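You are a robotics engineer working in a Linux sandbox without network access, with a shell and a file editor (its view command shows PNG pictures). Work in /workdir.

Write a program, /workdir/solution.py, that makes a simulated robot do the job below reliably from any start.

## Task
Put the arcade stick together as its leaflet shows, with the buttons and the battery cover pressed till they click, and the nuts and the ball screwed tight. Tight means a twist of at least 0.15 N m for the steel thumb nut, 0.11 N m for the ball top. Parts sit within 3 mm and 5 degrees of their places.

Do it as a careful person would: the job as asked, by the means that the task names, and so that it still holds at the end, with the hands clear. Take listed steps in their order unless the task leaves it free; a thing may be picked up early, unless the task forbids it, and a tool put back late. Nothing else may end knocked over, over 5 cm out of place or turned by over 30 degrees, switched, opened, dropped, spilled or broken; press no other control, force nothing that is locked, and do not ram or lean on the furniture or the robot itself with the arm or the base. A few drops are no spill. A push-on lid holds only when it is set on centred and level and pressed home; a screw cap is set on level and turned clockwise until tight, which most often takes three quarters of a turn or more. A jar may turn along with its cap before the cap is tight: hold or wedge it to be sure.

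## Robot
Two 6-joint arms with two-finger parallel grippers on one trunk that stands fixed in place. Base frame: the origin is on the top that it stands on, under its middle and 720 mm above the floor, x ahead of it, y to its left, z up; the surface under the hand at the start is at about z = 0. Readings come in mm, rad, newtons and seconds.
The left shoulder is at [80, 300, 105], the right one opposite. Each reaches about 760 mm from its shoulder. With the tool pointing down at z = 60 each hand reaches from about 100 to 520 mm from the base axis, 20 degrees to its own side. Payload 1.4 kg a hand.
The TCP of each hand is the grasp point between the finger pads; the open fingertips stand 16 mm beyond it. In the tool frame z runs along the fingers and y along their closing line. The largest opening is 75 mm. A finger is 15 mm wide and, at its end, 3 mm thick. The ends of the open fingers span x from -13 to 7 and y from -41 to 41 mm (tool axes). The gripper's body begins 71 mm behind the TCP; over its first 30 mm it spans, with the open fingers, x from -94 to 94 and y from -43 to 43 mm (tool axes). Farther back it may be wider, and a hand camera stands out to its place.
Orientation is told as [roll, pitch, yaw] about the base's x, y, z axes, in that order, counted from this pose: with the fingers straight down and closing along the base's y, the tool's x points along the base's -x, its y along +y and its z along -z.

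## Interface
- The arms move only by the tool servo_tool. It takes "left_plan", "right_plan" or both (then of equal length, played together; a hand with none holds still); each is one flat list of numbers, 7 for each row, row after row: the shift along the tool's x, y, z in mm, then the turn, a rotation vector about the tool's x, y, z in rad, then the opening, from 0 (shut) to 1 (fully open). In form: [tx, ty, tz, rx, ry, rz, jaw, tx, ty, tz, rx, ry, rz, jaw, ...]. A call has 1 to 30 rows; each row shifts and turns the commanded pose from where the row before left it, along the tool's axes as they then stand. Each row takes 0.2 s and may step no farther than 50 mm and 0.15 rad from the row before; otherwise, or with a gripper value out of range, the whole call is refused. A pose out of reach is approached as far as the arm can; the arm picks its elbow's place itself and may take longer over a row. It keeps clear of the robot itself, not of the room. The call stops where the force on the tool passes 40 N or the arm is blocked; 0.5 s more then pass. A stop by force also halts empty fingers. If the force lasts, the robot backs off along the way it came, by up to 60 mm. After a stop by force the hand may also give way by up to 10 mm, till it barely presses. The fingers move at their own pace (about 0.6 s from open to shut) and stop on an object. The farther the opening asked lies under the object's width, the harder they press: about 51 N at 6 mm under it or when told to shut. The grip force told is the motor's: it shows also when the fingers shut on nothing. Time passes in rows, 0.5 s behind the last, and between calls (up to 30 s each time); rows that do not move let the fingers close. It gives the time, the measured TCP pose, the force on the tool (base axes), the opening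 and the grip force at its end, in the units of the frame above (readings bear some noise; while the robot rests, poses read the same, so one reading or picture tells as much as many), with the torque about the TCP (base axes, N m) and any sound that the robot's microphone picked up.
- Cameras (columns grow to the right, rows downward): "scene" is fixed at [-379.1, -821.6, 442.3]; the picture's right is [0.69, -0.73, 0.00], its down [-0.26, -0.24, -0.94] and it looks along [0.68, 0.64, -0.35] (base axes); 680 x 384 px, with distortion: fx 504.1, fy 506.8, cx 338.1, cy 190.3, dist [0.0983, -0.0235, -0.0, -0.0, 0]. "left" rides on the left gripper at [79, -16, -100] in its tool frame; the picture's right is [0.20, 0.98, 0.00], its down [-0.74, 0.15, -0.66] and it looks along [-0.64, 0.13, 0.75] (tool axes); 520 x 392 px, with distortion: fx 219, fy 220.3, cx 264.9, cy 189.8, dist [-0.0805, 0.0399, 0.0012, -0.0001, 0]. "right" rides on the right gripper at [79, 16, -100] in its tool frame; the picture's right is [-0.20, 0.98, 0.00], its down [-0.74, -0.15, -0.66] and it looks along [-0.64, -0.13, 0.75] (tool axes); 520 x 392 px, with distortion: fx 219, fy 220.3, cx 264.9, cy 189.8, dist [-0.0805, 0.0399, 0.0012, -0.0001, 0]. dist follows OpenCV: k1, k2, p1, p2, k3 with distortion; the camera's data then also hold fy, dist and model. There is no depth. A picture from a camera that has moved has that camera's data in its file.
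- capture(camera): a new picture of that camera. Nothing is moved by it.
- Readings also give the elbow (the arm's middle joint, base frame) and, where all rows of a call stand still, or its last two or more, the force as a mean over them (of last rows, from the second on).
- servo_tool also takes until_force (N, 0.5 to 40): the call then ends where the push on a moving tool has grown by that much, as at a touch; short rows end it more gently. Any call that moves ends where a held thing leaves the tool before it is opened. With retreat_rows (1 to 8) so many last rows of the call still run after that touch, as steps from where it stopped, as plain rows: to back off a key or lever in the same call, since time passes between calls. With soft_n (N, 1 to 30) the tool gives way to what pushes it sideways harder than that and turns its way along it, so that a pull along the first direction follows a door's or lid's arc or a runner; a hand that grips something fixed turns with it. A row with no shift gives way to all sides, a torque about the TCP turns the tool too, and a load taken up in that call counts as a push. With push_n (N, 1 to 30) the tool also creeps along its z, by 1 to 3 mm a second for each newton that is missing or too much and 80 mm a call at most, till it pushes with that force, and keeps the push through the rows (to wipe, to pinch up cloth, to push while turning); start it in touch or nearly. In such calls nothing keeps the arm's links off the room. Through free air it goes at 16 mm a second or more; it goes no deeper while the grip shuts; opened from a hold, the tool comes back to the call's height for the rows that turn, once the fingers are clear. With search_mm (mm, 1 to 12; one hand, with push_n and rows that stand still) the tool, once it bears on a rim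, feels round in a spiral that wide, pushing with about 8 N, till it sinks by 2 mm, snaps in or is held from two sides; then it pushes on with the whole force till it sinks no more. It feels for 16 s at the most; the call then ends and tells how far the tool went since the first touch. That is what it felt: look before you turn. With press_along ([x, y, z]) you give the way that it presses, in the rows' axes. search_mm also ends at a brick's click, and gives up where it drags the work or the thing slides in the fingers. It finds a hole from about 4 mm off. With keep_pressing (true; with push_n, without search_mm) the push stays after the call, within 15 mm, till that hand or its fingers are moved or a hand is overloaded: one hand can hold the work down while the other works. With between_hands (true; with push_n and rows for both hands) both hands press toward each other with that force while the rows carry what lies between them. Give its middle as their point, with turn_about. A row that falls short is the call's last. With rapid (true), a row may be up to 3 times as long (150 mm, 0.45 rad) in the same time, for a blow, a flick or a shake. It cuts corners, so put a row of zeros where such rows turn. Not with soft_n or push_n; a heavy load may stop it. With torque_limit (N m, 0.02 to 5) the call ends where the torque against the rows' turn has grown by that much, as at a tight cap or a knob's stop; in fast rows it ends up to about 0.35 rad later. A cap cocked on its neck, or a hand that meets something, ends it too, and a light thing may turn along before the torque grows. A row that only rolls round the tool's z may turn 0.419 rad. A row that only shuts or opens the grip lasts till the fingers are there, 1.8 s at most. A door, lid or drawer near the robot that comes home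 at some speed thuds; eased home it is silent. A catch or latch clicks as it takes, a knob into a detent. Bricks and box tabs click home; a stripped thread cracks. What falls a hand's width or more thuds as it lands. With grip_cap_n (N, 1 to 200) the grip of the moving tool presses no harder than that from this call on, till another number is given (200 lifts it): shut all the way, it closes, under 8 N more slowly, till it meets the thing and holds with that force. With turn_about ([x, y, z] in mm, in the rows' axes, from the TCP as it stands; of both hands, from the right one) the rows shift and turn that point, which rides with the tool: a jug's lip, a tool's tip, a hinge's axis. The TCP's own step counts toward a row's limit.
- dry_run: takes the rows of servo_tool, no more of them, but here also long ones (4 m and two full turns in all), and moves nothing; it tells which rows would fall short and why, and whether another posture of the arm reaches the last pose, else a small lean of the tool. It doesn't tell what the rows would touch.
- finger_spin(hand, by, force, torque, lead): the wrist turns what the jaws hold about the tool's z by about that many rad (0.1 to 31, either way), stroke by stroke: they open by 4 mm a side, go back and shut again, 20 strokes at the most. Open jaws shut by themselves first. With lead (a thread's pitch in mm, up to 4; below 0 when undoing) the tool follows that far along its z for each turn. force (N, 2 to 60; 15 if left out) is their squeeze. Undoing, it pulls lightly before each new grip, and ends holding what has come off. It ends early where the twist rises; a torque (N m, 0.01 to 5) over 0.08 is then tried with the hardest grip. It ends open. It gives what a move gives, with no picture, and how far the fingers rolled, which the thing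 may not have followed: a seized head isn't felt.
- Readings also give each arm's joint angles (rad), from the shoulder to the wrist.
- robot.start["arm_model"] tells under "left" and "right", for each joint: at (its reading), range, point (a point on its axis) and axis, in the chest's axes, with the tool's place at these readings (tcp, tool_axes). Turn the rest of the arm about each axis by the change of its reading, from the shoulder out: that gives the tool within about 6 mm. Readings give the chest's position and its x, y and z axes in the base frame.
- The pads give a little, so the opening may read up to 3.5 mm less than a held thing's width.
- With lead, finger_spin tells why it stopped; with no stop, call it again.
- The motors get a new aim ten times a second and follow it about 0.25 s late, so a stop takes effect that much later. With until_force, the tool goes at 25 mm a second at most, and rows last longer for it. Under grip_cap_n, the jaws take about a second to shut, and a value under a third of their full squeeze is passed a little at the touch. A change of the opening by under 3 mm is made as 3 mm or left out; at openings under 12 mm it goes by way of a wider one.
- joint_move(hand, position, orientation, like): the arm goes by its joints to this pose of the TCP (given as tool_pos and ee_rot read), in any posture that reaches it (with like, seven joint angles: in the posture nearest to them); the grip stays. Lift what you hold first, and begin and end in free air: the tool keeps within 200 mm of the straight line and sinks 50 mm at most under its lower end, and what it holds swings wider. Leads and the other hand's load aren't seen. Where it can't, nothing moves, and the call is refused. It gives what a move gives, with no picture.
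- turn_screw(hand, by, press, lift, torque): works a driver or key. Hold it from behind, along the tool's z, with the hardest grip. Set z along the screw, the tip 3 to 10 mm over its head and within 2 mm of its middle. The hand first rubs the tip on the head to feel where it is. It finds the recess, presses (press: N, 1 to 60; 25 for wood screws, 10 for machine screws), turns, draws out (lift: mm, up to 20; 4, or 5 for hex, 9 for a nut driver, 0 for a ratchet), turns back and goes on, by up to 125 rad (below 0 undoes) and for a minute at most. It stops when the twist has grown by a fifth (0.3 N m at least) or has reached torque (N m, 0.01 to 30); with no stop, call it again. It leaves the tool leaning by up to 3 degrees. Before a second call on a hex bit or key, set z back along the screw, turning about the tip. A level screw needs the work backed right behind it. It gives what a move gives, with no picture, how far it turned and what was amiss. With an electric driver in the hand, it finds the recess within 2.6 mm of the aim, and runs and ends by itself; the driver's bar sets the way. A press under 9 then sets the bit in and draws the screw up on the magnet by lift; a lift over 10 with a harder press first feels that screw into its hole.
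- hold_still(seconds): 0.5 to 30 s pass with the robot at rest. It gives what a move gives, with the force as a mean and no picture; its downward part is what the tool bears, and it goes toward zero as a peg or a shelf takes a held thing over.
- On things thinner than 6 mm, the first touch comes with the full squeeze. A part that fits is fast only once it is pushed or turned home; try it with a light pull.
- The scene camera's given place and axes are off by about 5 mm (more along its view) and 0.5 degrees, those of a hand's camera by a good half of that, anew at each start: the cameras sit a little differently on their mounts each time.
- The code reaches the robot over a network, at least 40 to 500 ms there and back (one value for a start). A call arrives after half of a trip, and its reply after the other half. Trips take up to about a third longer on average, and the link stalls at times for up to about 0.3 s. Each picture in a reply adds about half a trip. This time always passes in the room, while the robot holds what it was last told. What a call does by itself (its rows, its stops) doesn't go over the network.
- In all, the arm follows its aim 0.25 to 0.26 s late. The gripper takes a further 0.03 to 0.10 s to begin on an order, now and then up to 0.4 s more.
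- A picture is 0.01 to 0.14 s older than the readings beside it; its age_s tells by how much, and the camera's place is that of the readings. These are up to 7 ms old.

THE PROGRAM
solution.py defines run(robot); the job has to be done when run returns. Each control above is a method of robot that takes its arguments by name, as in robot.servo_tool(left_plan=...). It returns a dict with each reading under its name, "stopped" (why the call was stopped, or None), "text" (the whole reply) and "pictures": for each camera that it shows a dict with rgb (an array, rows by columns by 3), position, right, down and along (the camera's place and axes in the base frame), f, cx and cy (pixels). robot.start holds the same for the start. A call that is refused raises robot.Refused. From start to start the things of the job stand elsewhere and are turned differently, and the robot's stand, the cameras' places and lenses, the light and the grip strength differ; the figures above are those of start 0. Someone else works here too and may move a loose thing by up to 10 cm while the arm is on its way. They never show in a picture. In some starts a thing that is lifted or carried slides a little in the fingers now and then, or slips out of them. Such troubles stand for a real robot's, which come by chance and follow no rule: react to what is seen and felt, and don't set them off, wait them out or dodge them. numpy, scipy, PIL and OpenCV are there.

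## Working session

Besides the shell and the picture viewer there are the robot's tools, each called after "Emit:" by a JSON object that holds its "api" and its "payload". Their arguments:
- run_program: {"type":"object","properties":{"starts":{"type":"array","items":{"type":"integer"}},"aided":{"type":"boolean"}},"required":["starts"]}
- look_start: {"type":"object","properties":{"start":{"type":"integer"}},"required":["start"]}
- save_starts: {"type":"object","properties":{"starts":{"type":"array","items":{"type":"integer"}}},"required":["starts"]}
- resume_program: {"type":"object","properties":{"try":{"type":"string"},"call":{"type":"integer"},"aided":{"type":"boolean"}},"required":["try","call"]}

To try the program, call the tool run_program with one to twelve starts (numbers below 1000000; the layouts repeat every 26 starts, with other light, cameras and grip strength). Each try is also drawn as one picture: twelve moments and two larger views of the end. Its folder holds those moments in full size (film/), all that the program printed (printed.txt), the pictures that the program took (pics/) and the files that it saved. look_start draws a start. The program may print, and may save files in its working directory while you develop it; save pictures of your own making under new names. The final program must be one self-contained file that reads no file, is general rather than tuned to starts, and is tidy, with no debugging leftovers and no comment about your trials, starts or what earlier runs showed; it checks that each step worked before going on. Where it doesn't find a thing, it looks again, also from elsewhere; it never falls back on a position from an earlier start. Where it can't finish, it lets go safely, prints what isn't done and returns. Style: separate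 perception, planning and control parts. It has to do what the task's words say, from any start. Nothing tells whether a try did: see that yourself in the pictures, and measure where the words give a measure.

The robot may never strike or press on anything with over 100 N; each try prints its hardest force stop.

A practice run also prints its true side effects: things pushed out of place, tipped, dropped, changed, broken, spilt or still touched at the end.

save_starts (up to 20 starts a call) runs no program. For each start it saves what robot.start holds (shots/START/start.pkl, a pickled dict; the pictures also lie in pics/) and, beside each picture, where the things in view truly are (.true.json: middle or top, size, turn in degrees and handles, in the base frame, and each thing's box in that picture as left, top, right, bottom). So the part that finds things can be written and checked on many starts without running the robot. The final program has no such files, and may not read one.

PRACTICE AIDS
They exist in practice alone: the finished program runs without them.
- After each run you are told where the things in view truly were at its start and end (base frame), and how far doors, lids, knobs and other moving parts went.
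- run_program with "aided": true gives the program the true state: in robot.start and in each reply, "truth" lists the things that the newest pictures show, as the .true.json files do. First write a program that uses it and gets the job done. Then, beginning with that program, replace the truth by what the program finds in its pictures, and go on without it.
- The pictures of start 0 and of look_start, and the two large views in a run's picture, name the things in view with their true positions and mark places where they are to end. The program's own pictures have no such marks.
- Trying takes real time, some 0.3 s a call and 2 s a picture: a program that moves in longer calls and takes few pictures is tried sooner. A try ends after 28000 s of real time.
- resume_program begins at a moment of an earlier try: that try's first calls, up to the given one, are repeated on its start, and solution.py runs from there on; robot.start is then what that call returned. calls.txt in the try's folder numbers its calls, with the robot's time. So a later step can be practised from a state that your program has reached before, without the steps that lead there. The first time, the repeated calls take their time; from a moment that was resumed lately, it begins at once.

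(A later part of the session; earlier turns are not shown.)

```bash
cd /workdir; cat src/00_head.py src/10_geometry.py src/20_kit.py
```

```text
"""Assemble the arcade stick with the right arm, in the order of its leaflet.

Lengths are in mm and angles in rad. A pose is a 4 x 4 matrix. The world frame is
the base frame, levelled so that z = 0 is the table. The file has five parts:
geometry, the kit, perception, planning and control, and the job that uses them.
"""
from collections import Counter
from contextlib import suppress
from dataclasses import dataclass
from functools import cache, cached_property, lru_cache
from itertools import islice, product

import cv2
import numpy as np
from scipy.ndimage import gaussian_filter1d
from scipy.optimize import least_squares
from scipy.spatial import ConvexHull
from scipy.spatial.transform import Rotation

DEG = np.pi / 180


class Trouble(Exception):
    """A step did not work out."""


class Lost(Trouble):
    """A part is neither in the hand nor standing on the table."""


# ======================================================================== geometry

def shift(x=0.0, y=0.0, z=0.0):
    pose = np.eye(4)
    pose[:3, 3] = x, y, z
    return pose


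def turn(axis, angle):
    """Turn about x, y or z (0, 1, 2); an array of angles gives a stack of poses."""
    cos, sin = np.cos(angle), np.sin(angle)
    i, j = (axis + 1) % 3, (axis + 2) % 3
    pose = np.zeros(np.shape(angle) + (4, 4)) + np.eye(4)
    pose[..., i, i] = pose[..., j, j] = cos
    pose[..., j, i], pose[..., i, j] = sin, -sin
    return pose


def nudge(step):
    """Pose of six numbers: a shift, then a rotation vector."""
    pose = shift(*step[:3])
    pose[:3, :3] = Rotation.from_rotvec(step[3:]).as_matrix()
    return pose


def step_of(pose):
    """The six numbers of a pose, or of each pose in a stack."""
    return np.concatenate([pose[..., :3, 3], Rotation.from_matrix(pose[..., :3, :3]).as_rotvec()], -1)


def inverse(pose):
    return np.linalg.inv(pose)


def carry(pose, points):
    return np.asarray(points, float) @ pose[:3, :3].T + pose[:3, 3]


def upright(x, y, z, yaw=0.0):
    return shift(x, y, z) @ turn(2, yaw)


def yaw_of(pose):
    return np.arctan2(pose[1, 0] - pose[0, 1], pose[0, 0] + pose[1, 1])


def tilt_of(pose):
    return np.arccos(np.clip(pose[2, 2], -1, 1))


def apart(pose, other):
    """The distance of two poses as seen from above."""
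    return np.linalg.norm(pose[:2, 3] - other[:2, 3])


def wrap(angle, period=2 * np.pi):
    return (angle + period / 2) % period - period / 2


def cross_matrix(v):
    return np.array([[0, -v[2], v[1]], [v[2], 0, -v[0]], [-v[1], v[0], 0]])


def adjoint(pose):
    """Maps a small step in the pose's own frame to the same motion in its parent's."""
    rot = pose[:3, :3]
    return np.block([[rot, cross_matrix(pose[:3, 3]) @ rot], [np.zeros((3, 3)), rot]])


def spread(mm, degrees):
    """Covariance of a step from its deviations (one number or three of each kind)."""
    return np.diag(np.r_[np.ones(3) * mm, np.ones(3) * degrees * DEG] ** 2)


def jacobian(function, at, delta=1e-5):
    base = function(at)
    return np.stack([(function(at + delta * e) - base) / delta for e in np.eye(len(at))], -1)


FINGERS_DOWN = np.diag([-1.0, 1.0, -1.0, 1.0])
ARM_FOOT = np.array([60.0, -300.0, 105.0])
FOOT_PLATE = np.array([45.0, 100.0])    # half its length and width
SHOULDER_OUT, UPPER_ARM, FOREARM, WRIST_DROP = 20.0, 264.0, (245.0, 60.0), 74.0
WRIST_TO_TCP = np.array([44.0, 0.0, 166.25])
JOINT_LOW = np.array([-2.583, -1.536, 0.035, -1.536, 0.035, -2.059])
JOINT_HIGH = np.array([3.019, 2.059, 3.054, 1.536, 3.107, 2.059])


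def arm_frames(joints):
    """Frames of the shoulder, the elbow, the two wrist joints and the tool."""
    q = np.moveaxis(np.asarray(joints), -1, 0)
    shoulder = shift(*ARM_FOOT) @ turn(2, q[0]) @ shift(SHOULDER_OUT) @ turn(1, q[1])
    elbow = shoulder @ shift(z=UPPER_ARM) @ turn(1, q[2] - np.pi / 2)
    pitch = elbow @ shift(FOREARM[0], 0, FOREARM[1]) @ turn(1, q[3] - np.pi / 2)
    wrist = pitch @ shift(z=-WRIST_DROP)
    tool = wrist @ turn(0, np.pi / 2 - q[4]) @ turn(2, -q[5]) @ FINGERS_DOWN @ shift(*WRIST_TO_TCP)
    return shoulder, elbow, pitch, wrist, tool


def tool_at(joints):
    return arm_frames(joints)[-1]


def joints_for(tool):
    """Elbow-up joint angles for a tool pose (or a stack); NaN where it is out of reach."""
    wrist = tool[..., :3, 3] - tool[..., :3, :3] @ WRIST_TO_TCP - ARM_FOOT
    swing = np.arctan2(wrist[..., 1], wrist[..., 0])
    m = turn(2, -swing) @ tool @ FINGERS_DOWN
    pitch = np.arctan2(m[..., 0, 2], m[..., 2, 2])
    side = -np.arcsin(np.clip(m[..., 1, 2], -1, 1))
    roll = np.arctan2(m[..., 1, 0], m[..., 1, 1])
    out = np.hypot(wrist[..., 0], wrist[..., 1]) - SHOULDER_OUT + WRIST_DROP * np.sin(pitch)
    up = wrist[..., 2] + WRIST_DROP * np.cos(pitch)
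    forearm = np.hypot(*FOREARM)
    cos = (out ** 2 + up ** 2 - UPPER_ARM ** 2 - forearm ** 2) / (2 * UPPER_ARM * forearm)
    bend = np.arccos(np.where(np.abs(cos) < 1, cos, np.nan))
    shoulder = np.arctan2(out, up) - np.arctan2(forearm * np.sin(bend), UPPER_ARM + forearm * np.cos(bend))
    elbow = bend + np.arctan2(FOREARM[1], FOREARM[0])
    return np.stack([swing, shoulder, elbow, pitch + np.pi - shoulder - elbow, np.pi / 2 - side, -roll], -1)


def joint_room(joints):
    """How far the nearest joint is from its limit; negative where the pose is out of reach."""
    return np.nan_to_num(np.minimum(joints - JOINT_LOW, JOINT_HIGH - joints).min(-1), nan=-1.0)


def all_round(count):
    """Directions spread evenly over the sphere."""
    up, swing = np.linspace(1, -1, count), np.arange(count) * np.pi * (3 - np.sqrt(5))
    return np.c_[np.sqrt(1 - up ** 2)[:, None] * np.c_[np.cos(swing), np.sin(swing)], up]


class Piece:
    """A convex solid, or a flat mark, given by its corner points.

    Its outline may not show at all, or may blend into the other pieces of the same thing.
    It has that thing's paint, unless it is dark."""

    def __init__(self, points, outlined=True, blends=False, dark=False):
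        self.points = np.asarray(points, float)
        self.outlined, self.blends, self.dark = outlined, blends, dark
        self.flat = np.ptp(self.points[:, 2]) < 1e-6
        self.centre = self.points.mean(0)
        self.radius = np.linalg.norm(self.points - self.centre, axis=1).max()
        if not self.flat:
            self.planes = np.unique(ConvexHull(self.points).equations.round(6), axis=0)

    def hides(self, eye, points, margin):
        """Which points cannot be seen from the eye, with the piece grown by the margin."""
        hidden = np.zeros(len(points), bool)
        if self.flat:
            return hidden
        rays, middle = points - eye, self.centre - eye
        aside = middle @ middle - (rays @ middle) ** 2 / np.einsum("ij,ij->i", rays, rays)
        near = aside < (self.radius + 2 * abs(margin)) ** 2
        if near.any():
            rate = self.planes[:, :3] @ rays[near].T + 1e-12
            cross = (margin - self.planes[:, :3] @ eye - self.planes[:, 3])[:, None] / rate
            enter, leave = np.where(rate < 0, cross, -np.inf).max(0), np.where(rate > 0, cross, np.inf).min(0)
            hidden[near] = (enter < leave) & (enter < 1) & (leave > 0)
        return hidden

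    def distance(self, points):
        """A lower bound of each point's distance from the piece; negative inside."""
        return (self.planes[:, :3] @ points.T + self.planes[:, 3:]).max(0)

    @cached_property
    def skin(self):
        """Points all over the piece's surface."""
        ways = all_round(int(20 + 4 * self.radius)) * np.ptp(self.points, axis=0)
        room = -self.planes[:, :3] @ self.centre - self.planes[:, 3]
        return self.centre + ways / (ways @ self.planes[:, :3].T / room).max(1)[:, None]

    @cached_property
    def lid(self):
        """Points on the piece's top, a few mm apart."""
        top = self.points[:, 2].max()
        rim = self.points[self.points[:, 2] > top - 0.35 * np.ptp(self.points[:, 2])]
        low, high = rim.min(0), rim.max(0)
        grid = np.stack(np.meshgrid(*(np.linspace(low[i], high[i], int((high[i] - low[i]) / 6) + 2) for i in (0, 1)),
                                    top - 0.01), -1).reshape(-1, 3)
        return np.vstack([rim[::1 + len(rim) // 40], grid[self.distance(grid) < 0.5]])


def lathe(profile, at=(0.0, 0.0), sides=48, **looks):
    """A piece turned about a vertical axis, from (radius, height) pairs."""
    angles = np.arange(sides) * 2 * np.pi / sides
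    return Piece([(at[0] + r * np.cos(a), at[1] + r * np.sin(a), z) for r, z in profile for a in angles], **looks)


def block(half_x, half_y, heights, at=(0.0, 0.0), corner=0.0, **looks):
    """A box, or with one height a flat rectangle, whose upright edges may be rounded."""
    arc = np.linspace(0, np.pi / 2, 5 if corner else 1)
    return Piece([(at[0] + sx * (half_x - corner + corner * np.cos(a)),
                   at[1] + sy * (half_y - corner + corner * np.sin(a)), z)
                  for z in heights for sx in (-1, 1) for sy in (-1, 1) for a in arc], **looks)


# ========================================================================= the kit
# The case's frame lies in the middle of its top: x to the player's right, y away from them.
# A part's frame lies in the middle of its foot.

CASE_TOP = 46.0
CASE_HALF = (134.7, 87.8)
RINGS = {"green": (100, 8), "yellow": (52, 10), "red": (4, 2),
         "purple": (96, -46), "orange": (48, -44), "blue": (0, -52)}
SMALL_HOLES = ((62, 63), (106, 63))
BAY, WELL = (-14, 59), (-88, -8)
STUDS = ((-88, -52), (-88, 36))
STUD_TOP = 19.0

CASE_BODY = block(*CASE_HALF, (-CASE_TOP, 0), outlined=False)
CASE_STUDS = [lathe([(3, 0), (3, STUD_TOP)], at, outlined=False, sides=12) for at in STUDS]
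CASE_MARKS = [block(*CASE_HALF, (0,)), block(27.55, 15.45, (0,), BAY), block(22.75, 22.75, (0,), WELL),
              *(lathe([(radius, 0)], at) for at in RINGS.values() for radius in (20.7, 15.2)),
              *(lathe([(11.6, 0)], at) for at in SMALL_HOLES)]

# A paint is a hue and its leeway in degrees, and ranges of saturation and brightness.
PAINTS = {"red": (3, 10, (0.45, 1), (0.12, 1)), "orange": (24, 6.5, (0.78, 1), (0.38, 1)),
          "yellow": (53, 7.5, (0.7, 1), (0.3, 1)), "green": (115, 28, (0.35, 1), (0.15, 1)),
          "blue": (210, 16, (0.38, 1), (0.25, 1)), "purple": (285, 30, (0.28, 1), (0.18, 1)),
          "teal": (171, 16, (0.35, 1), (0.15, 1)), "white": (0, 180, (0, 0.34), (0.48, 1)),
          "steel": (0, 180, (0, 0.42), (0.3, 1)), "grey": (0, 180, (0, 0.36), (0.17, 0.75)),
          "black": (0, 180, (0, 0.5), (0, 0.45)), "wood": (37, 9, (0.42, 0.92), (0.13, 1))}


@dataclass(eq=False)
class Kind:
    """What a sort of part looks like, and where the fingers take it."""
    name: str
    pieces: list
    paint: str
    face: Piece             # a flat patch that shows the paint from wherever it is seen
    grip_widths: tuple      # across its y, and for a box also across its x
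    grip_height: float      # of the pads' hold, above the foot
    grip_depth: float       # how far the fingertips reach beyond that hold
    waist: float            # the height at which it is taken when it has fallen over
    period: float = 0.0     # the turn after which it looks the same; 0 if it is round

    def __post_init__(self):
        self.solids = [piece for piece in self.pieces if not piece.flat]
        self.corners = np.vstack([piece.points for piece in self.solids])
        self.height = self.corners[:, 2].max()
        self.radius = np.hypot(*self.corners[:, :2].T).max()
        self.rise = self.height - self.grip_height + self.grip_depth    # how far it reaches up between the fingers

    def resting(self, turned):
        """Its pose when so turned, with its middle over the origin and its lowest point level with that."""
        pose = turned @ shift(z=-self.height / 2)
        return shift(z=-carry(pose, self.corners)[:, 2].min()) @ pose

    def skew(self, grasp):
        """How far a box is from lying square between the fingers, for a pose of the tool in its frame."""
        angle = abs(wrap(np.arctan2(grasp[0, 1], grasp[1, 1]), np.pi / 2))
        return angle if len(self.grip_widths) > 1 and angle > 10 * DEG else 0.0

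    def width(self, grasp):
        """Between the fingers."""
        skew = self.skew(grasp)
        return self.grip_widths[0 if abs(grasp[1, 1]) > 0.7 else -1] / np.cos(skew) + 14 * np.tan(skew)

    def opening(self, grasp):
        """That the fingers come down with."""
        return min(self.width(grasp) + 12, FULL_OPENING)

    def leeway(self, grasp):
        """How far from its middle a box can be taken, as a shift in its frame."""
        across = int(abs(grasp[1, 1]) > 0.7)
        length, width = self.grip_widths[across], self.grip_widths[1 - across]
        return np.eye(2)[1 - across] * max(0.0, (length - width * np.tan(self.skew(grasp))) / 2 - 6)

    def awkward(self, grasp):
        """Whether a grip is askew, far off the middle, or leans so far that the camera cannot place the part."""
        return (self.skew(grasp) > 0 or np.hypot(*carry(grasp, [0, 0, FINGER_TIP])[:2]) > 8
                or tilt_of(grasp @ FINGERS_DOWN) > 20 * DEG)


def button(colour, radius):
    pieces = [lathe([(radius - 3.2, 0), (radius - 3.2, 16)], outlined=False, dark=True),
              lathe([(radius, 16), (radius, 19)]),
              lathe([(radius - 4, 19), (radius - 4, 27), (radius - 5, 28)], blends=True)]
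    return Kind(f"{colour} button", pieces, colour, lathe([(radius - 1, 22)]), (2 * radius - 8,), 25.5, 3.5, 17)


BUTTONS = {"white": button("white", 14), **{colour: button(colour, 17) for colour in RINGS}}
BATTERY = Kind("battery pack", [block(27, 15, (0, 32)), block(12.8, 5.5, (32,))],
               "teal", block(27, 15, (24,)), (30, 54), 29, 3.5, 18, np.pi)
COVER = Kind("battery cover", [block(30.8, 18.8, (0.5, 13.7), corner=2), block(27.6, 15.6, (0.5,))],
             "grey", block(30.7, 19, (11,)), (38, 61.4), 8.5, 5.5, 7, np.pi)
JOYSTICK = Kind("joystick unit",
                [block(22, 22, (0, 22), dark=True), block(25.9, 58, (22, 29.8)), block(25.9, 58, (29.8,)),
                 lathe([(4.5, 29.8), (4.5, 66.8)], sides=16), lathe([(3, 66.8), (3, 75.3)], sides=16),
                 lathe([(3.4, 29.8)], (0, 44), sides=16), lathe([(3.4, 29.8)], (0, -44), sides=16)],
                "steel", block(25.9, 58, (29.8,)), (9,), 52, 12, 52, np.pi)
NUT = Kind("thumb nut", [lathe([(11.5, 0), (11.5, 9)]), lathe([(11.5, 9)]), lathe([(2.9, 9)], sides=16)],
           "steel", lathe([(11.5, 9)]), (23,), 5, 3.5, 4.5)
SLEEVE = Kind("shaft sleeve", [lathe([(8.7, 0), (8.7, 32.6)]), lathe([(5.1, 32.6)])], "red", lathe([(8.7, 16)]),
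              (17.4,), 23, 9, 19)
WASHER = Kind("dust washer", [lathe([(20.7, 0), (20.7, 3)]), lathe([(13.5, 3), (13.5, 10.8)], blends=True),
                              lathe([(9.6, 10.8)])], "black", lathe([(21, 4)]), (26.5,), 8.2, 3, 3)
BALL = Kind("ball top", [lathe([(17 * np.cos(a), 15 + 17 * np.sin(a)) for a in np.linspace(-1.08, 1.5, 14)], sides=32),
                         lathe([(3.2, 0)], sides=16)],
            "red", lathe([(17, 15)]), (34,), 15, 8, 15)


@dataclass(eq=False)
class Step:
    """One part's way into the case. Heights are those of its foot above the case's top."""
    kind: Kind
    place: tuple
    entry: float            # where it first can meet anything
    inside: float           # it cannot get so low unless it has found its way in
    seat: float
    clicks: bool = False
    turns: float = 0.0      # the length of its thread


LEAFLET = [Step(BATTERY, BAY, 0, -5, -24), Step(COVER, BAY, 9, 5.5, 0, clicks=True),
           *(Step(BUTTONS["white"], at, 0, -5, -16, clicks=True) for at in SMALL_HOLES),
           *(Step(BUTTONS[colour], at, 0, -5, -16, clicks=True) for colour, at in RINGS.items()),
           Step(JOYSTICK, WELL, 0, -8, -22),
           *(Step(NUT, at, STUD_TOP, 15.5, 8, turns=6) for at in STUDS),
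           Step(SLEEVE, WELL, 54, 40, 8), Step(WASHER, WELL, 41, 35, 8), Step(BALL, WELL, 54, 50.5, 44, turns=3)]

# A finger's cross sections: z, near and far x, and the inner and outer y at each of the two.
FINGER_SECTIONS = ((11.75, 6.4, -5.6, 0.0, 0.0, 2.4, 1.8), (-16.3, 7.8, -28.2, 0.2, 0.35, 6.4, 3.0),
                   (-52.0, 8.0, -61.3, 3.0, 5.6, 21.1, 18.0), (-71.0, 8.0, -94.0, 3.0, 5.6, 22.0, 22.0))
FINGER_TIP, FULL_OPENING = 13.3, 75.0
HAND_BODY = block(52, 50, (-101, -70), (-42, 0), outlined=False)
CAMERA_MOUNT = block(45, 20, (-125, -84), (50, 12))
WRIST = lathe([(60, -210), (60, -101)], (-44, 0), sides=12)


def finger(side, width=0.0):
    corners = [[(x, side * (width / 2 + y), z) for x, y in ((near, inner), (near, outer), (far, inner_far),
                                                            (far, outer_far))]
               for z, near, far, inner, inner_far, outer, outer_far in FINGER_SECTIONS]
    return [Piece(corners[i] + corners[i + 1], outlined=i < 2) for i in range(len(corners) - 1)]


FINGERS = {side: finger(side) for side in (-1, 1)}


def hand_pieces(width):
    """The hand's pieces and their poses in the tool's frame."""
    return [(HAND_BODY, np.eye(4))] + [(piece, shift(y=side * width / 2))
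                                       for side, pieces in FINGERS.items() for piece in pieces]
```

```bash
cd /workdir; cat src/34_finder.py src/35_fallen.py src/36_scene.py
```

```text
CELL = 3.0
CELLS = np.stack(np.meshgrid(np.arange(0, 700, CELL), np.arange(-680, 260, CELL), indexing="ij"), -1)


@dataclass(eq=False)
class Thing:
    """A part and its pose: in the world, in the case's frame if mounted, in the tool's if held."""
    kind: Kind
    pose: np.ndarray
    score: float = 1.0

    @property
    def stands(self):
        return tilt_of(self.pose) < 15 * DEG

    def solids(self, frame=np.eye(4)):
        return [(piece, frame @ self.pose) for piece in self.kind.solids]

    def covers(self, other):
        """Whether the middle of another thing lies within this one, or nearly."""
        x, y, _ = carry(inverse(self.pose), other.pose[:3, 3])
        return (np.abs([x, y]) < np.abs(self.kind.face.points[:, :2]).max(0) + 8).all()


class View:
    """A picture with the camera's place in the world and the solids known to be in its way."""

    def __init__(self, picture, camera, solids):
        self.picture, self.camera, self.back = picture, camera, inverse(camera)
        self.blockers = [(piece, self.back @ pose, 1.2) for piece, pose in solids]
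        self._plane = None, None, None

    def behind(self, solids):
        """The same view with more solids in its way."""
        view = View(self.picture, self.camera, solids)
        view.blockers += self.blockers
        return view

    def sight(self, points):
        """The pixels of world points, and how well each is seen (0 if not at all)."""
        seen = carry(self.back, points)
        pixels, distance = self.picture.pixels(seen), np.linalg.norm(seen, axis=1)
        clear = self.picture.shows(pixels, 2) & (seen[:, 2] > 0.45 * distance) & (distance < 520)
        clear[clear] = ~self.picture.hidden(seen[clear], self.blockers)
        return pixels, clear * (200 / np.maximum(distance, 150)) ** 3

    def from_above(self, paint, height):
        """Where a paint shows on a level plane, cell by cell, and how well each cell is seen."""
        if height != self._plane[0]:
            pixels, weight = self.sight(np.c_[CELLS.reshape(-1, 2), np.full(CELLS.size // 2, height)])
            self._plane = height, np.float32(pixels).reshape(CELLS.shape), np.float32(weight).reshape(CELLS.shape[:2])
        _, pixels, weight = self._plane
        return self.picture.sample(self.picture.painted(paint), pixels) / np.float32(255), weight

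    def fit(self, pieces, pose, covariance, reach, keep=None):
        """Fits an outline; both poses are in the world."""
        blockers = [blocker for blocker in self.blockers if blocker[0] not in pieces]
        fit = self.picture.fit(pieces, self.back @ pose, covariance, blockers, reach, keep)
        fit.pose = self.camera @ fit.pose
        return fit

    def fit_standing(self, kind, pose, covariance, reach):
        """Fits a part that stands on the table; the foot of a grey one melts into its shadow, and is left out."""
        return self.fit(kind.pieces, pose, covariance, reach, lambda rim: (rim[:, 2] > 1) | (kind.paint != "grey"))


def face_stencils(face, yaw):
    """The cells inside a face and those in a band round it."""
    steps = np.arange(-np.ceil(face.radius / CELL) - 4, np.ceil(face.radius / CELL) + 5) * CELL
    cells = np.stack(np.meshgrid(steps, steps, indexing="ij"), -1) @ turn(2, yaw)[:2, :2]
    sides = ConvexHull(face.points[:, :2]).equations
    outside = (cells @ sides[:, :2].T + sides[:, 2]).max(-1)
    return (outside < -1).astype(np.float32), ((outside > 4) & (outside < 11)).astype(np.float32)


def paint_share(views, paint, height):
    """The share of the views that show a paint in each cell, and whether the cell is seen."""
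    layers = [view.from_above(paint, height) for view in views]
    total = sum(weight for _, weight in layers)
    seen = np.minimum(total / 0.1, 1)
    return seen * sum(shown * weight for shown, weight in layers) / (total + 1e-6), seen


def likely_places(kind, views):
    """Places where the kind's paint fills its face, with table and not that paint round it; best first."""
    share, seen = paint_share(views, kind.paint, kind.face.centre[2])
    wood, _ = paint_share(views, "wood", kind.face.centre[2])

    def means(stencil, *layers):
        total = cv2.filter2D(seen, -1, stencil) + 0.1 * stencil.sum()
        return [cv2.filter2D(layer, -1, stencil) / total for layer in layers]

    def likeness(inside, band):
        (filled,), (spilled, table) = means(inside, share), means(band, share, wood)
        return filled * (1 - spilled) * (0.6 + 0.4 * table)
    yaws = np.arange(0, kind.period, 12 * DEG) if kind.period else np.zeros(1)
    scores = np.array([likeness(*face_stencils(kind.face, yaw)) for yaw in yaws])
    best = scores.max(0)
    peaks = np.argwhere((best == cv2.dilate(best, np.ones((9, 9)))) & (best > 0.2))
    return sorted((Thing(kind, upright(*CELLS[i, j], 0, yaws[scores[:, i, j].argmax()]), best[i, j]) for i, j in peaks),
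                  key=lambda thing: -thing.score)


def new_patches(kind, views, earlier, floor):
    """Patches of the kind's paint on a level floor that the earlier views do not show."""
    (share, _), (before, _) = (paint_share(some, kind.paint, floor + 10) for some in (views, earlier))
    share = np.maximum(share - cv2.dilate(before, np.ones((3, 3))), 0)
    glow = cv2.GaussianBlur(share, (0, 0), 9 / CELL) - cv2.GaussianBlur(share, (0, 0), 36 / CELL)
    peaks = np.argwhere((glow == cv2.dilate(glow, np.ones((15, 15)))) & (glow > 0.04))
    return [Thing(kind, shift(*CELLS[i, j], floor), glow[i, j]) for i, j in peaks]


def upright_spread(kind, mm, degrees, height=0.5):
    """Covariance of a part that stands upright, its place known so well."""
    return spread([mm, mm, height], [0.1, 0.1, degrees if kind.period else 0.01])


def examine(thing, views, least=0.01, share=0.0):
    """Fits a thing that stands on the table to its best views and scores it.

    Gives None if no view shows it at least that well, and such a share of it."""
    kind, pose = thing.kind, thing.pose
    probes = np.vstack([kind.face.points[::max(1, len(kind.face.points) // 8)], [0, 0, kind.height]])
    sights = [view.sight(carry(pose, probes))[1] for view in views]
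    shown = np.mean(np.array(sights) > 0, 1)
    merits = np.mean(sights, 1) * shown ** 2 * (shown >= share)
    best = [i for i in np.argsort(-merits)[:4] if merits[i] > max(0.15 * merits.max(), least)]
    if not best:
        return None
    for mm, degrees, reach in ((4.0, 6.0, 7.0), (1.0, 1.5, 2.0)):
        fits = [views[i].fit_standing(kind, pose, upright_spread(kind, mm, degrees), reach) for i in best]
        weights = [merits[i] * fit.support ** 4 + 1e-9 for i, fit in zip(best, fits)]
        step = np.average([step_of(inverse(pose) @ fit.pose) for fit in fits], 0, weights)
        pose = pose @ upright(*step[:2], 0, step[5])
    return Thing(kind, pose, np.average([fit.support for fit in fits], weights=[fit.seen + 1e-9 for fit in fits]))


def ring_pattern(view):
    """The case's rough pose from its coloured rings, with the rings' middles in its frame and in the world."""
    layers = {colour: view.from_above(colour, CASE_TOP + 2) for colour in RINGS}
    glows = {colour: np.sqrt(cv2.GaussianBlur(shown * (weight > 0), (0, 0), 12 / CELL))
             for colour, (shown, weight) in layers.items()}
    best = 0.0, np.eye(4)
    for yaw in np.arange(0, 360, 4) * DEG:
        score = sum(np.roll(glows[colour], -np.round(turn(2, yaw)[:2, :2] @ at / CELL).astype(int), (0, 1))
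                    for colour, at in RINGS.items())
        if score.max() > best[0]:
            best = score.max(), upright(*CELLS.reshape(-1, 2)[score.argmax()], CASE_TOP, yaw)
    known, found = [], []
    for colour, (shown, weight) in layers.items():
        distance = np.linalg.norm(CELLS - carry(best[1], [*RINGS[colour], 0])[:2], axis=-1)
        ring = shown * (distance < 32)
        if (weight[distance < 22] > 0).all() and ring.sum() * CELL ** 2 > 300:
            known.append([*RINGS[colour], 0])
            found.append([*np.average(CELLS.reshape(-1, 2), 0, ring.ravel()), CASE_TOP + 2])
    return best[1], np.array(known, float), np.array(found)


class Sighting:
    """Finds the pose of a part that may lie any way up, from several views of it."""
    SHIFTS = np.array([(x, y, 0.0) for x, y in product(range(-28, 29, 2), repeat=2) if np.hypot(x, y) < 29])
    VIEW_NOISE = spread(0.5, 0.5)

    def __init__(self, kind, views):
        self.kind, self.views = kind, views
        self.skin = np.vstack([piece.skin for piece in kind.solids])
        self.dark = np.concatenate([np.full(len(piece.skin), piece.dark) for piece in kind.solids])
        self.paints = [cv2.merge([cv2.GaussianBlur(view.picture.painted(paint) / np.float32(255), (0, 0), 1.5)
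                                  for paint in (kind.paint, "black")]) for view in views]

    def _lying(self, place):
        """The part every way up, with its lowest point on the floor of a place."""
        for tilt, spin in product(np.arange(0, 181, 15) * DEG, (0, np.pi / 2) if self.kind.period else (0,)):
            count = 24 if self.kind.period else int(1.5 + 23 * np.sin(tilt))
            pose = self.kind.resting(turn(1, tilt) @ turn(2, spin))
            yield from place @ turn(2, np.arange(count) * 2 * np.pi / count) @ pose

    def _likeness(self, pose, shifts):
        """How well paints and edges speak for a pose, at each of some shifts."""
        def shifted(points):
            return view.picture.pixels(carry(view.back @ pose, points) + (shifts @ view.camera[:3, :3])[:, None])
        total = np.zeros(len(shifts))
        for view, paints in zip(self.views, self.paints):
            eye = carry(inverse(pose), view.camera[:3, 3])
            turned_away = np.any([piece.hides(eye, self.skin, -0.15) for piece in self.kind.solids], 0)
            shown = np.flatnonzero(~turned_away & (view.sight(carry(pose, self.skin))[1] > 0))
            rim, _, normals = view.picture.outline(self.kind.pieces, view.back @ pose, view.blockers)
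            if len(shown) and len(rim):
                some, few = shown[::1 + len(shown) // 40], slice(None, None, 1 + len(rim) // 40)
                own, black = cv2.split(view.picture.sample(paints, shifted(self.skin[some])))
                paint = np.where(self.dark[some], black, own).mean(1)
                edges = view.picture.edge_strength(shifted(rim[few]), normals[few])
                in_sight = view.sight(carry(pose, [0, 0, self.kind.height / 2]) + shifts)[1] > 0
                total += in_sight * (len(shown) * (paint - 0.5) + len(rim) * (edges - 0.3))
        return total

    def _refined(self, pose):
        """The part laid on the edges of all views, and the weight of what speaks for it; upright counts more."""
        to_foot = adjoint(shift(z=self.kind.height / 2))
        covariance = to_foot @ spread(1.5, 5.0) @ to_foot.T
        for view in self.views * 2:
            covariance = covariance + self.VIEW_NOISE
            fit = view.fit(self.kind.pieces, pose, covariance, 3.0)
            pose, covariance = fit.pose, np.linalg.inv(np.linalg.inv(covariance) + fit.information)
        fits = [view.fit(self.kind.pieces, pose, 2 * self.VIEW_NOISE, 2.0) for view in self.views]
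        seen = sum(fit.seen for fit in fits)
        thing = Thing(self.kind, pose, sum(fit.seen * fit.support for fit in fits) / (seen + 5))
        weight = seen * (thing.score - 0.6) + 0.3 * self._likeness(pose, np.zeros((1, 3)))[0]
        return weight * (1.25 if thing.stands else 1.0), thing

    def near(self, place):
        """The part as it most likely lies near a place."""
        scored = sorted(((self._likeness(pose, self.SHIFTS), pose) for pose in self._lying(place)),
                        key=lambda pair: -pair[0].max())
        guesses = [shift(*self.SHIFTS[scores.argmax()]) @ pose for scores, pose in scored]
        standing = next(pose for pose in guesses if tilt_of(pose) < DEG)
        return max(map(self._refined, guesses[:20] + [standing]), key=lambda pair: pair[0])[1]


class Scene:
    """What the hand's camera has shown of the case, the parts and the rest of the table."""
    FAIR_FIT, GOOD_FIT = 0.62, 0.73
    CASE_SHIFT = spread([1.5, 1.5, 0.01], [0.01, 0.01, 0.5])

    def __init__(self, calibration):
        self.calibration = calibration
        self.loose, self.mounted = [], []
        self.clutter, self.bare, self.first_views = np.zeros((0, 3)), [], []

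    def fixtures(self, case):
        """The solids that stand on the case, with their poses in the world."""
        return [(stud, case) for stud in CASE_STUDS] + [solid for thing in self.mounted for solid in thing.solids(case)]

    def standing(self, but=None):
        """The solids of the case, of what is on it and of the loose parts, with their poses in the world."""
        case = self.calibration.case()
        loose = [solid for thing in self.loose if thing is not but for solid in thing.solids()]
        return [(CASE_BODY, case)] + self.fixtures(case) + loose

    def view(self, shot, solids=None):
        """A shot's view, hidden by the hand and the given solids, or else by the case with what is on it."""
        if solids is None:
            solids = [(CASE_BODY, self.calibration.case())] + self.fixtures(self.calibration.case())
        tool = self.calibration.tool(shot.stance.joints, shot.stance.drive)
        hand = [(piece, tool @ pose) for piece, pose in hand_pieces(shot.stance.width)]
        held = shot.held.solids(tool) if shot.held else []
        return View(shot.picture, tool @ self.calibration.seat(), [*hand, *held, *solids])

    # ------------------------------------------------------------------ the hand and the case

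    def see_fingers(self, shot):
        """Learns the camera's seat on the hand from the outline of the empty fingers."""
        def clear(points):
            x, y, z = points.T
            apart_from_other = (shot.stance.width > 10) | (np.abs(y) > 1.2 + 0.12 * np.maximum(0, -z - 5)) & (x > 0)
            return (np.abs(z - FINGER_SECTIONS[1][0]) > 0.2) & (z > -50) & (x > -32) & apart_from_other
        calibration = self.calibration
        covariance = calibration.covariance[calibration.SEAT, calibration.SEAT] + calibration.TOOL_NOISE
        fit = shot.picture.fit(finger(-1, shot.stance.width) + finger(1, shot.stance.width),
                               inverse(calibration.seat()), covariance, (), 6.0, clear)
        if fit.support > 0.5:
            calibration.add_finger_view(fit)

    def _fit_case(self, shot, seen, covariance, reach):
        """Fits the case's marks, from and to a pose in the camera's frame."""
        view = self.view(shot, ())
        blockers = view.blockers + [(piece, pose, 1.0) for piece, pose in self.fixtures(seen)]
        return shot.picture.fit(CASE_MARKS, seen, covariance, blockers, reach)

    def _case_by_rings(self, shot):
        """Fits the case with no regard to where it last stood; None if too few rings show."""
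        view = self.view(shot, ())
        rough, known, found = ring_pattern(view)
        if len(known) < 3:
            return None
        pixels, guess = shot.picture.pixels(carry(view.back, found)), view.back @ rough
        covariance = self.calibration.view_noise(shot.stance, rough) + spread([20, 20, 0.01], [0.01, 0.01, 10])
        prior = np.linalg.cholesky(np.linalg.inv(covariance)).T

        def misfit(step):
            return np.r_[(shot.picture.pixels(carry(guess @ nudge(step), known)) - pixels).ravel(), prior @ step]
        seen = guess @ nudge(least_squares(misfit, np.zeros(6), loss="soft_l1", x_scale="jac").x)
        for reach in (8.0, 3.0):
            fit = self._fit_case(shot, seen, covariance, reach)
            seen = fit.pose
        return fit if fit.seen > 100 and fit.support > 0.6 else None

    def see_case(self, shot):
        """Learns from the case in a picture; gives its pose as seen from there, or None if it is not seen."""
        calibration, fit = self.calibration, None
        if calibration.knows_case:
            expected, covariance = calibration.case_in_view(shot.stance)
            fit = self._fit_case(shot, expected, covariance + self.CASE_SHIFT, 8.0)
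            if fit.seen < 40:
                return None
        if fit is None or fit.support < 0.6:
            fit = self._case_by_rings(shot)
            if fit is None:
                return None
        if calibration.knows_case:
            moved = step_of(inverse(expected) @ fit.pose)[[0, 1, 5]]
            leeway = 3 * np.sqrt(np.diag(covariance))[[0, 1, 5]] + [1.5, 1.5, 0.6 * DEG]
        if not calibration.knows_case or (np.abs(moved) > leeway).any():
            calibration.add_case_place(calibration.camera(shot.stance) @ fit.pose)
        calibration.add_view(shot.stance, fit)
        return calibration.camera(shot.stance) @ fit.pose

    # ------------------------------------------------------------------ loose parts

    def among_others(self, thing, views):
        """The views, hidden also by the loose parts round a thing."""
        others = [solid for other in self.loose if other is not thing and apart(other.pose, thing.pose) < 120
                  for solid in other.solids()]
        return [view.behind(others) for view in views]

    def vacant(self, place):
        """Whether a part may lie at a place: on the arm's side of the table, and not within anything known."""
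        spot = place.pose[:2, 3]
        in_clutter = np.linalg.norm(self.clutter[:, :2] - spot, axis=1).min(initial=np.inf) < 8
        return (-600 < spot[1] < 170 and np.linalg.norm(spot - ARM_FOOT[:2]) < 600 and not in_clutter
                and (np.abs(spot - ARM_FOOT[:2]) > FOOT_PLATE).any()
                and not any(thing.covers(place) for thing in self.loose))

    def candidates(self, kind, views):
        """What shows whole and might be a part of a kind that stands on the table; the likeliest first."""
        places = filter(self.vacant, likely_places(kind, views))
        return filter(None, (examine(place, self.among_others(place, views), share=0.85) for place in places))

    def take_stock(self, shots, kinds):
        """Checks the known parts that show, and looks for the missing ones; of look-alikes the best fit wins."""
        views = [self.view(shot) for shot in shots]
        for thing in list(self.loose):
            again = examine(thing, self.among_others(thing, views), 0.2)
            if again and again.score > self.FAIR_FIT:
                thing.pose = again.pose
            elif again and again.score < 0.5:
                self.loose.remove(thing)
        missing = Counter(kinds) - Counter(thing.kind for thing in self.loose)
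        found = [thing for kind, count in missing.items() for thing in islice(self.candidates(kind, views), count + 4)]
        for thing in sorted(found, key=lambda thing: -thing.score):
            if thing.score > self.GOOD_FIT and missing[thing.kind] and self.vacant(thing):
                missing[thing.kind] -= 1
                self.loose.append(thing)

    def map_clutter(self, shots):
        """Notes bare patches of the table, and takes what hides a wide one for a slope that rises away from the arm."""
        self.first_views = [self.view(shot, self.standing()) for shot in shots]
        layers = [view.from_above("wood", 0.0) for view in self.first_views]
        seen = sum(weight for _, weight in layers) > 0
        bare = np.any([shown * weight > 0.04 for shown, weight in layers], 0)
        roomy = cv2.blur(bare.astype(np.float32), (21, 21)) > 0.97
        self.bare = list(CELLS[::8, ::8][roomy[::8, ::8]])
        own_foot = (np.abs(CELLS - ARM_FOOT[:2]) < FOOT_PLATE + 35).all(-1)
        covered = cv2.morphologyEx((seen & ~bare & ~own_foot).astype(np.uint8), cv2.MORPH_CLOSE, np.ones((3, 3)))
        covered = cv2.morphologyEx(covered, cv2.MORPH_OPEN, np.ones((15, 15)))
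        height = np.zeros(covered.shape)
        for i in range(1, len(height)):
            height[i] = covered[i] * (height[i - 1] + 2.1 * CELL)
        cells, height = CELLS[::2, ::4].reshape(-1, 2), height[::2, ::4].ravel()
        self.clutter = np.vstack([np.c_[cells, np.full(len(cells), z)][height >= z] for z in np.arange(5, 260, 15.0)])

    # ------------------------------------------------------------------ a part that has fallen

    def traces(self, kind, shots):
        """Places on the table and on the case where such a part may have come to lie; the clearest first."""
        views, to_case = [self.view(shot, self.standing()) for shot in shots], inverse(self.calibration.case())
        found = [patch for floor in (0.0, CASE_TOP) for patch in new_patches(kind, views, self.first_views, floor)
                 if (np.abs((to_case @ patch.pose)[:2, 3]) < CASE_HALF).all() == (floor > 0)
                 and self.vacant(patch) and patch.pose[0, 3] > ARM_FOOT[0] + FOOT_PLATE[0]]
        return [patch.pose for patch in sorted(found, key=lambda patch: -patch.score)]

    def see_fallen(self, kind, shots, place):
        """The part as it lies near a place, or None if it is not there."""
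        views = [self.view(shot, self.standing()) for shot in shots]
        thing = Sighting(kind, views).near(place)
        if thing.stands:
            middle = carry(thing.pose, [0, 0, kind.height / 2])
            thing = examine(Thing(kind, upright(*middle[:2], place[2, 3], yaw_of(thing.pose))), views)
        return thing if thing and thing.score > self.GOOD_FIT else None

    # ------------------------------------------------------------------ the part in the hand

    def see_grasped(self, shot, thing):
        """The part in the tool's frame, from a picture in which it is gripped and still stands on the table."""
        fit = self.view(shot).fit_standing(thing.kind, thing.pose, upright_spread(thing.kind, 2.0, 2.0, 0.2), 4.0)
        tool = self.calibration.tool(shot.stance.joints, shot.stance.drive)
        return Thing(thing.kind, inverse(tool) @ fit.pose, fit.support)

    def see_held(self, shot):
        """The held part again. It may have sunk in the fingers or, less likely, have swung in them."""
        held, tool = shot.held, self.calibration.tool(shot.stance.joints, shot.stance.drive)
        view, to_part = self.view(shot, ()), adjoint(inverse(held.pose))

        def fitted(covariance, reach, doubt):
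            pose = tool @ held.pose
            for window in (reach, 2.0):
                fit = view.fit(held.kind.pieces, pose, covariance, window)
                pose = fit.pose
            return Thing(held.kind, inverse(tool) @ pose, fit.support - doubt)
        best = max(fitted(spread([0.1, 0.1, 1.0], 0.1), 2.5, 0.0), fitted(spread([0.1, 0.1, 5.0], 0.1), 12.0, 0.1),
                   fitted(to_part @ spread([2.0, 0.3, 4.0], [0.5, 5.0, 0.5]) @ to_part.T, 16.0, 0.2),
                   key=lambda thing: thing.score)
        return best if best.score > 0.68 and np.linalg.norm((best.pose - held.pose)[:3, 3]) > 1.0 else held

    def see_mounted(self, shot, case, thing, mm):
        """A part on the case, fitted to a picture that shows the case at the given pose."""
        view = self.view(shot, [(CASE_BODY, case @ shift(z=-1.0))] + self.fixtures(case))
        fit = view.fit(thing.kind.pieces, case @ thing.pose, upright_spread(thing.kind, mm, mm, 0.1), 3.0)
        return Thing(thing.kind, inverse(case) @ fit.pose, fit.support)
```

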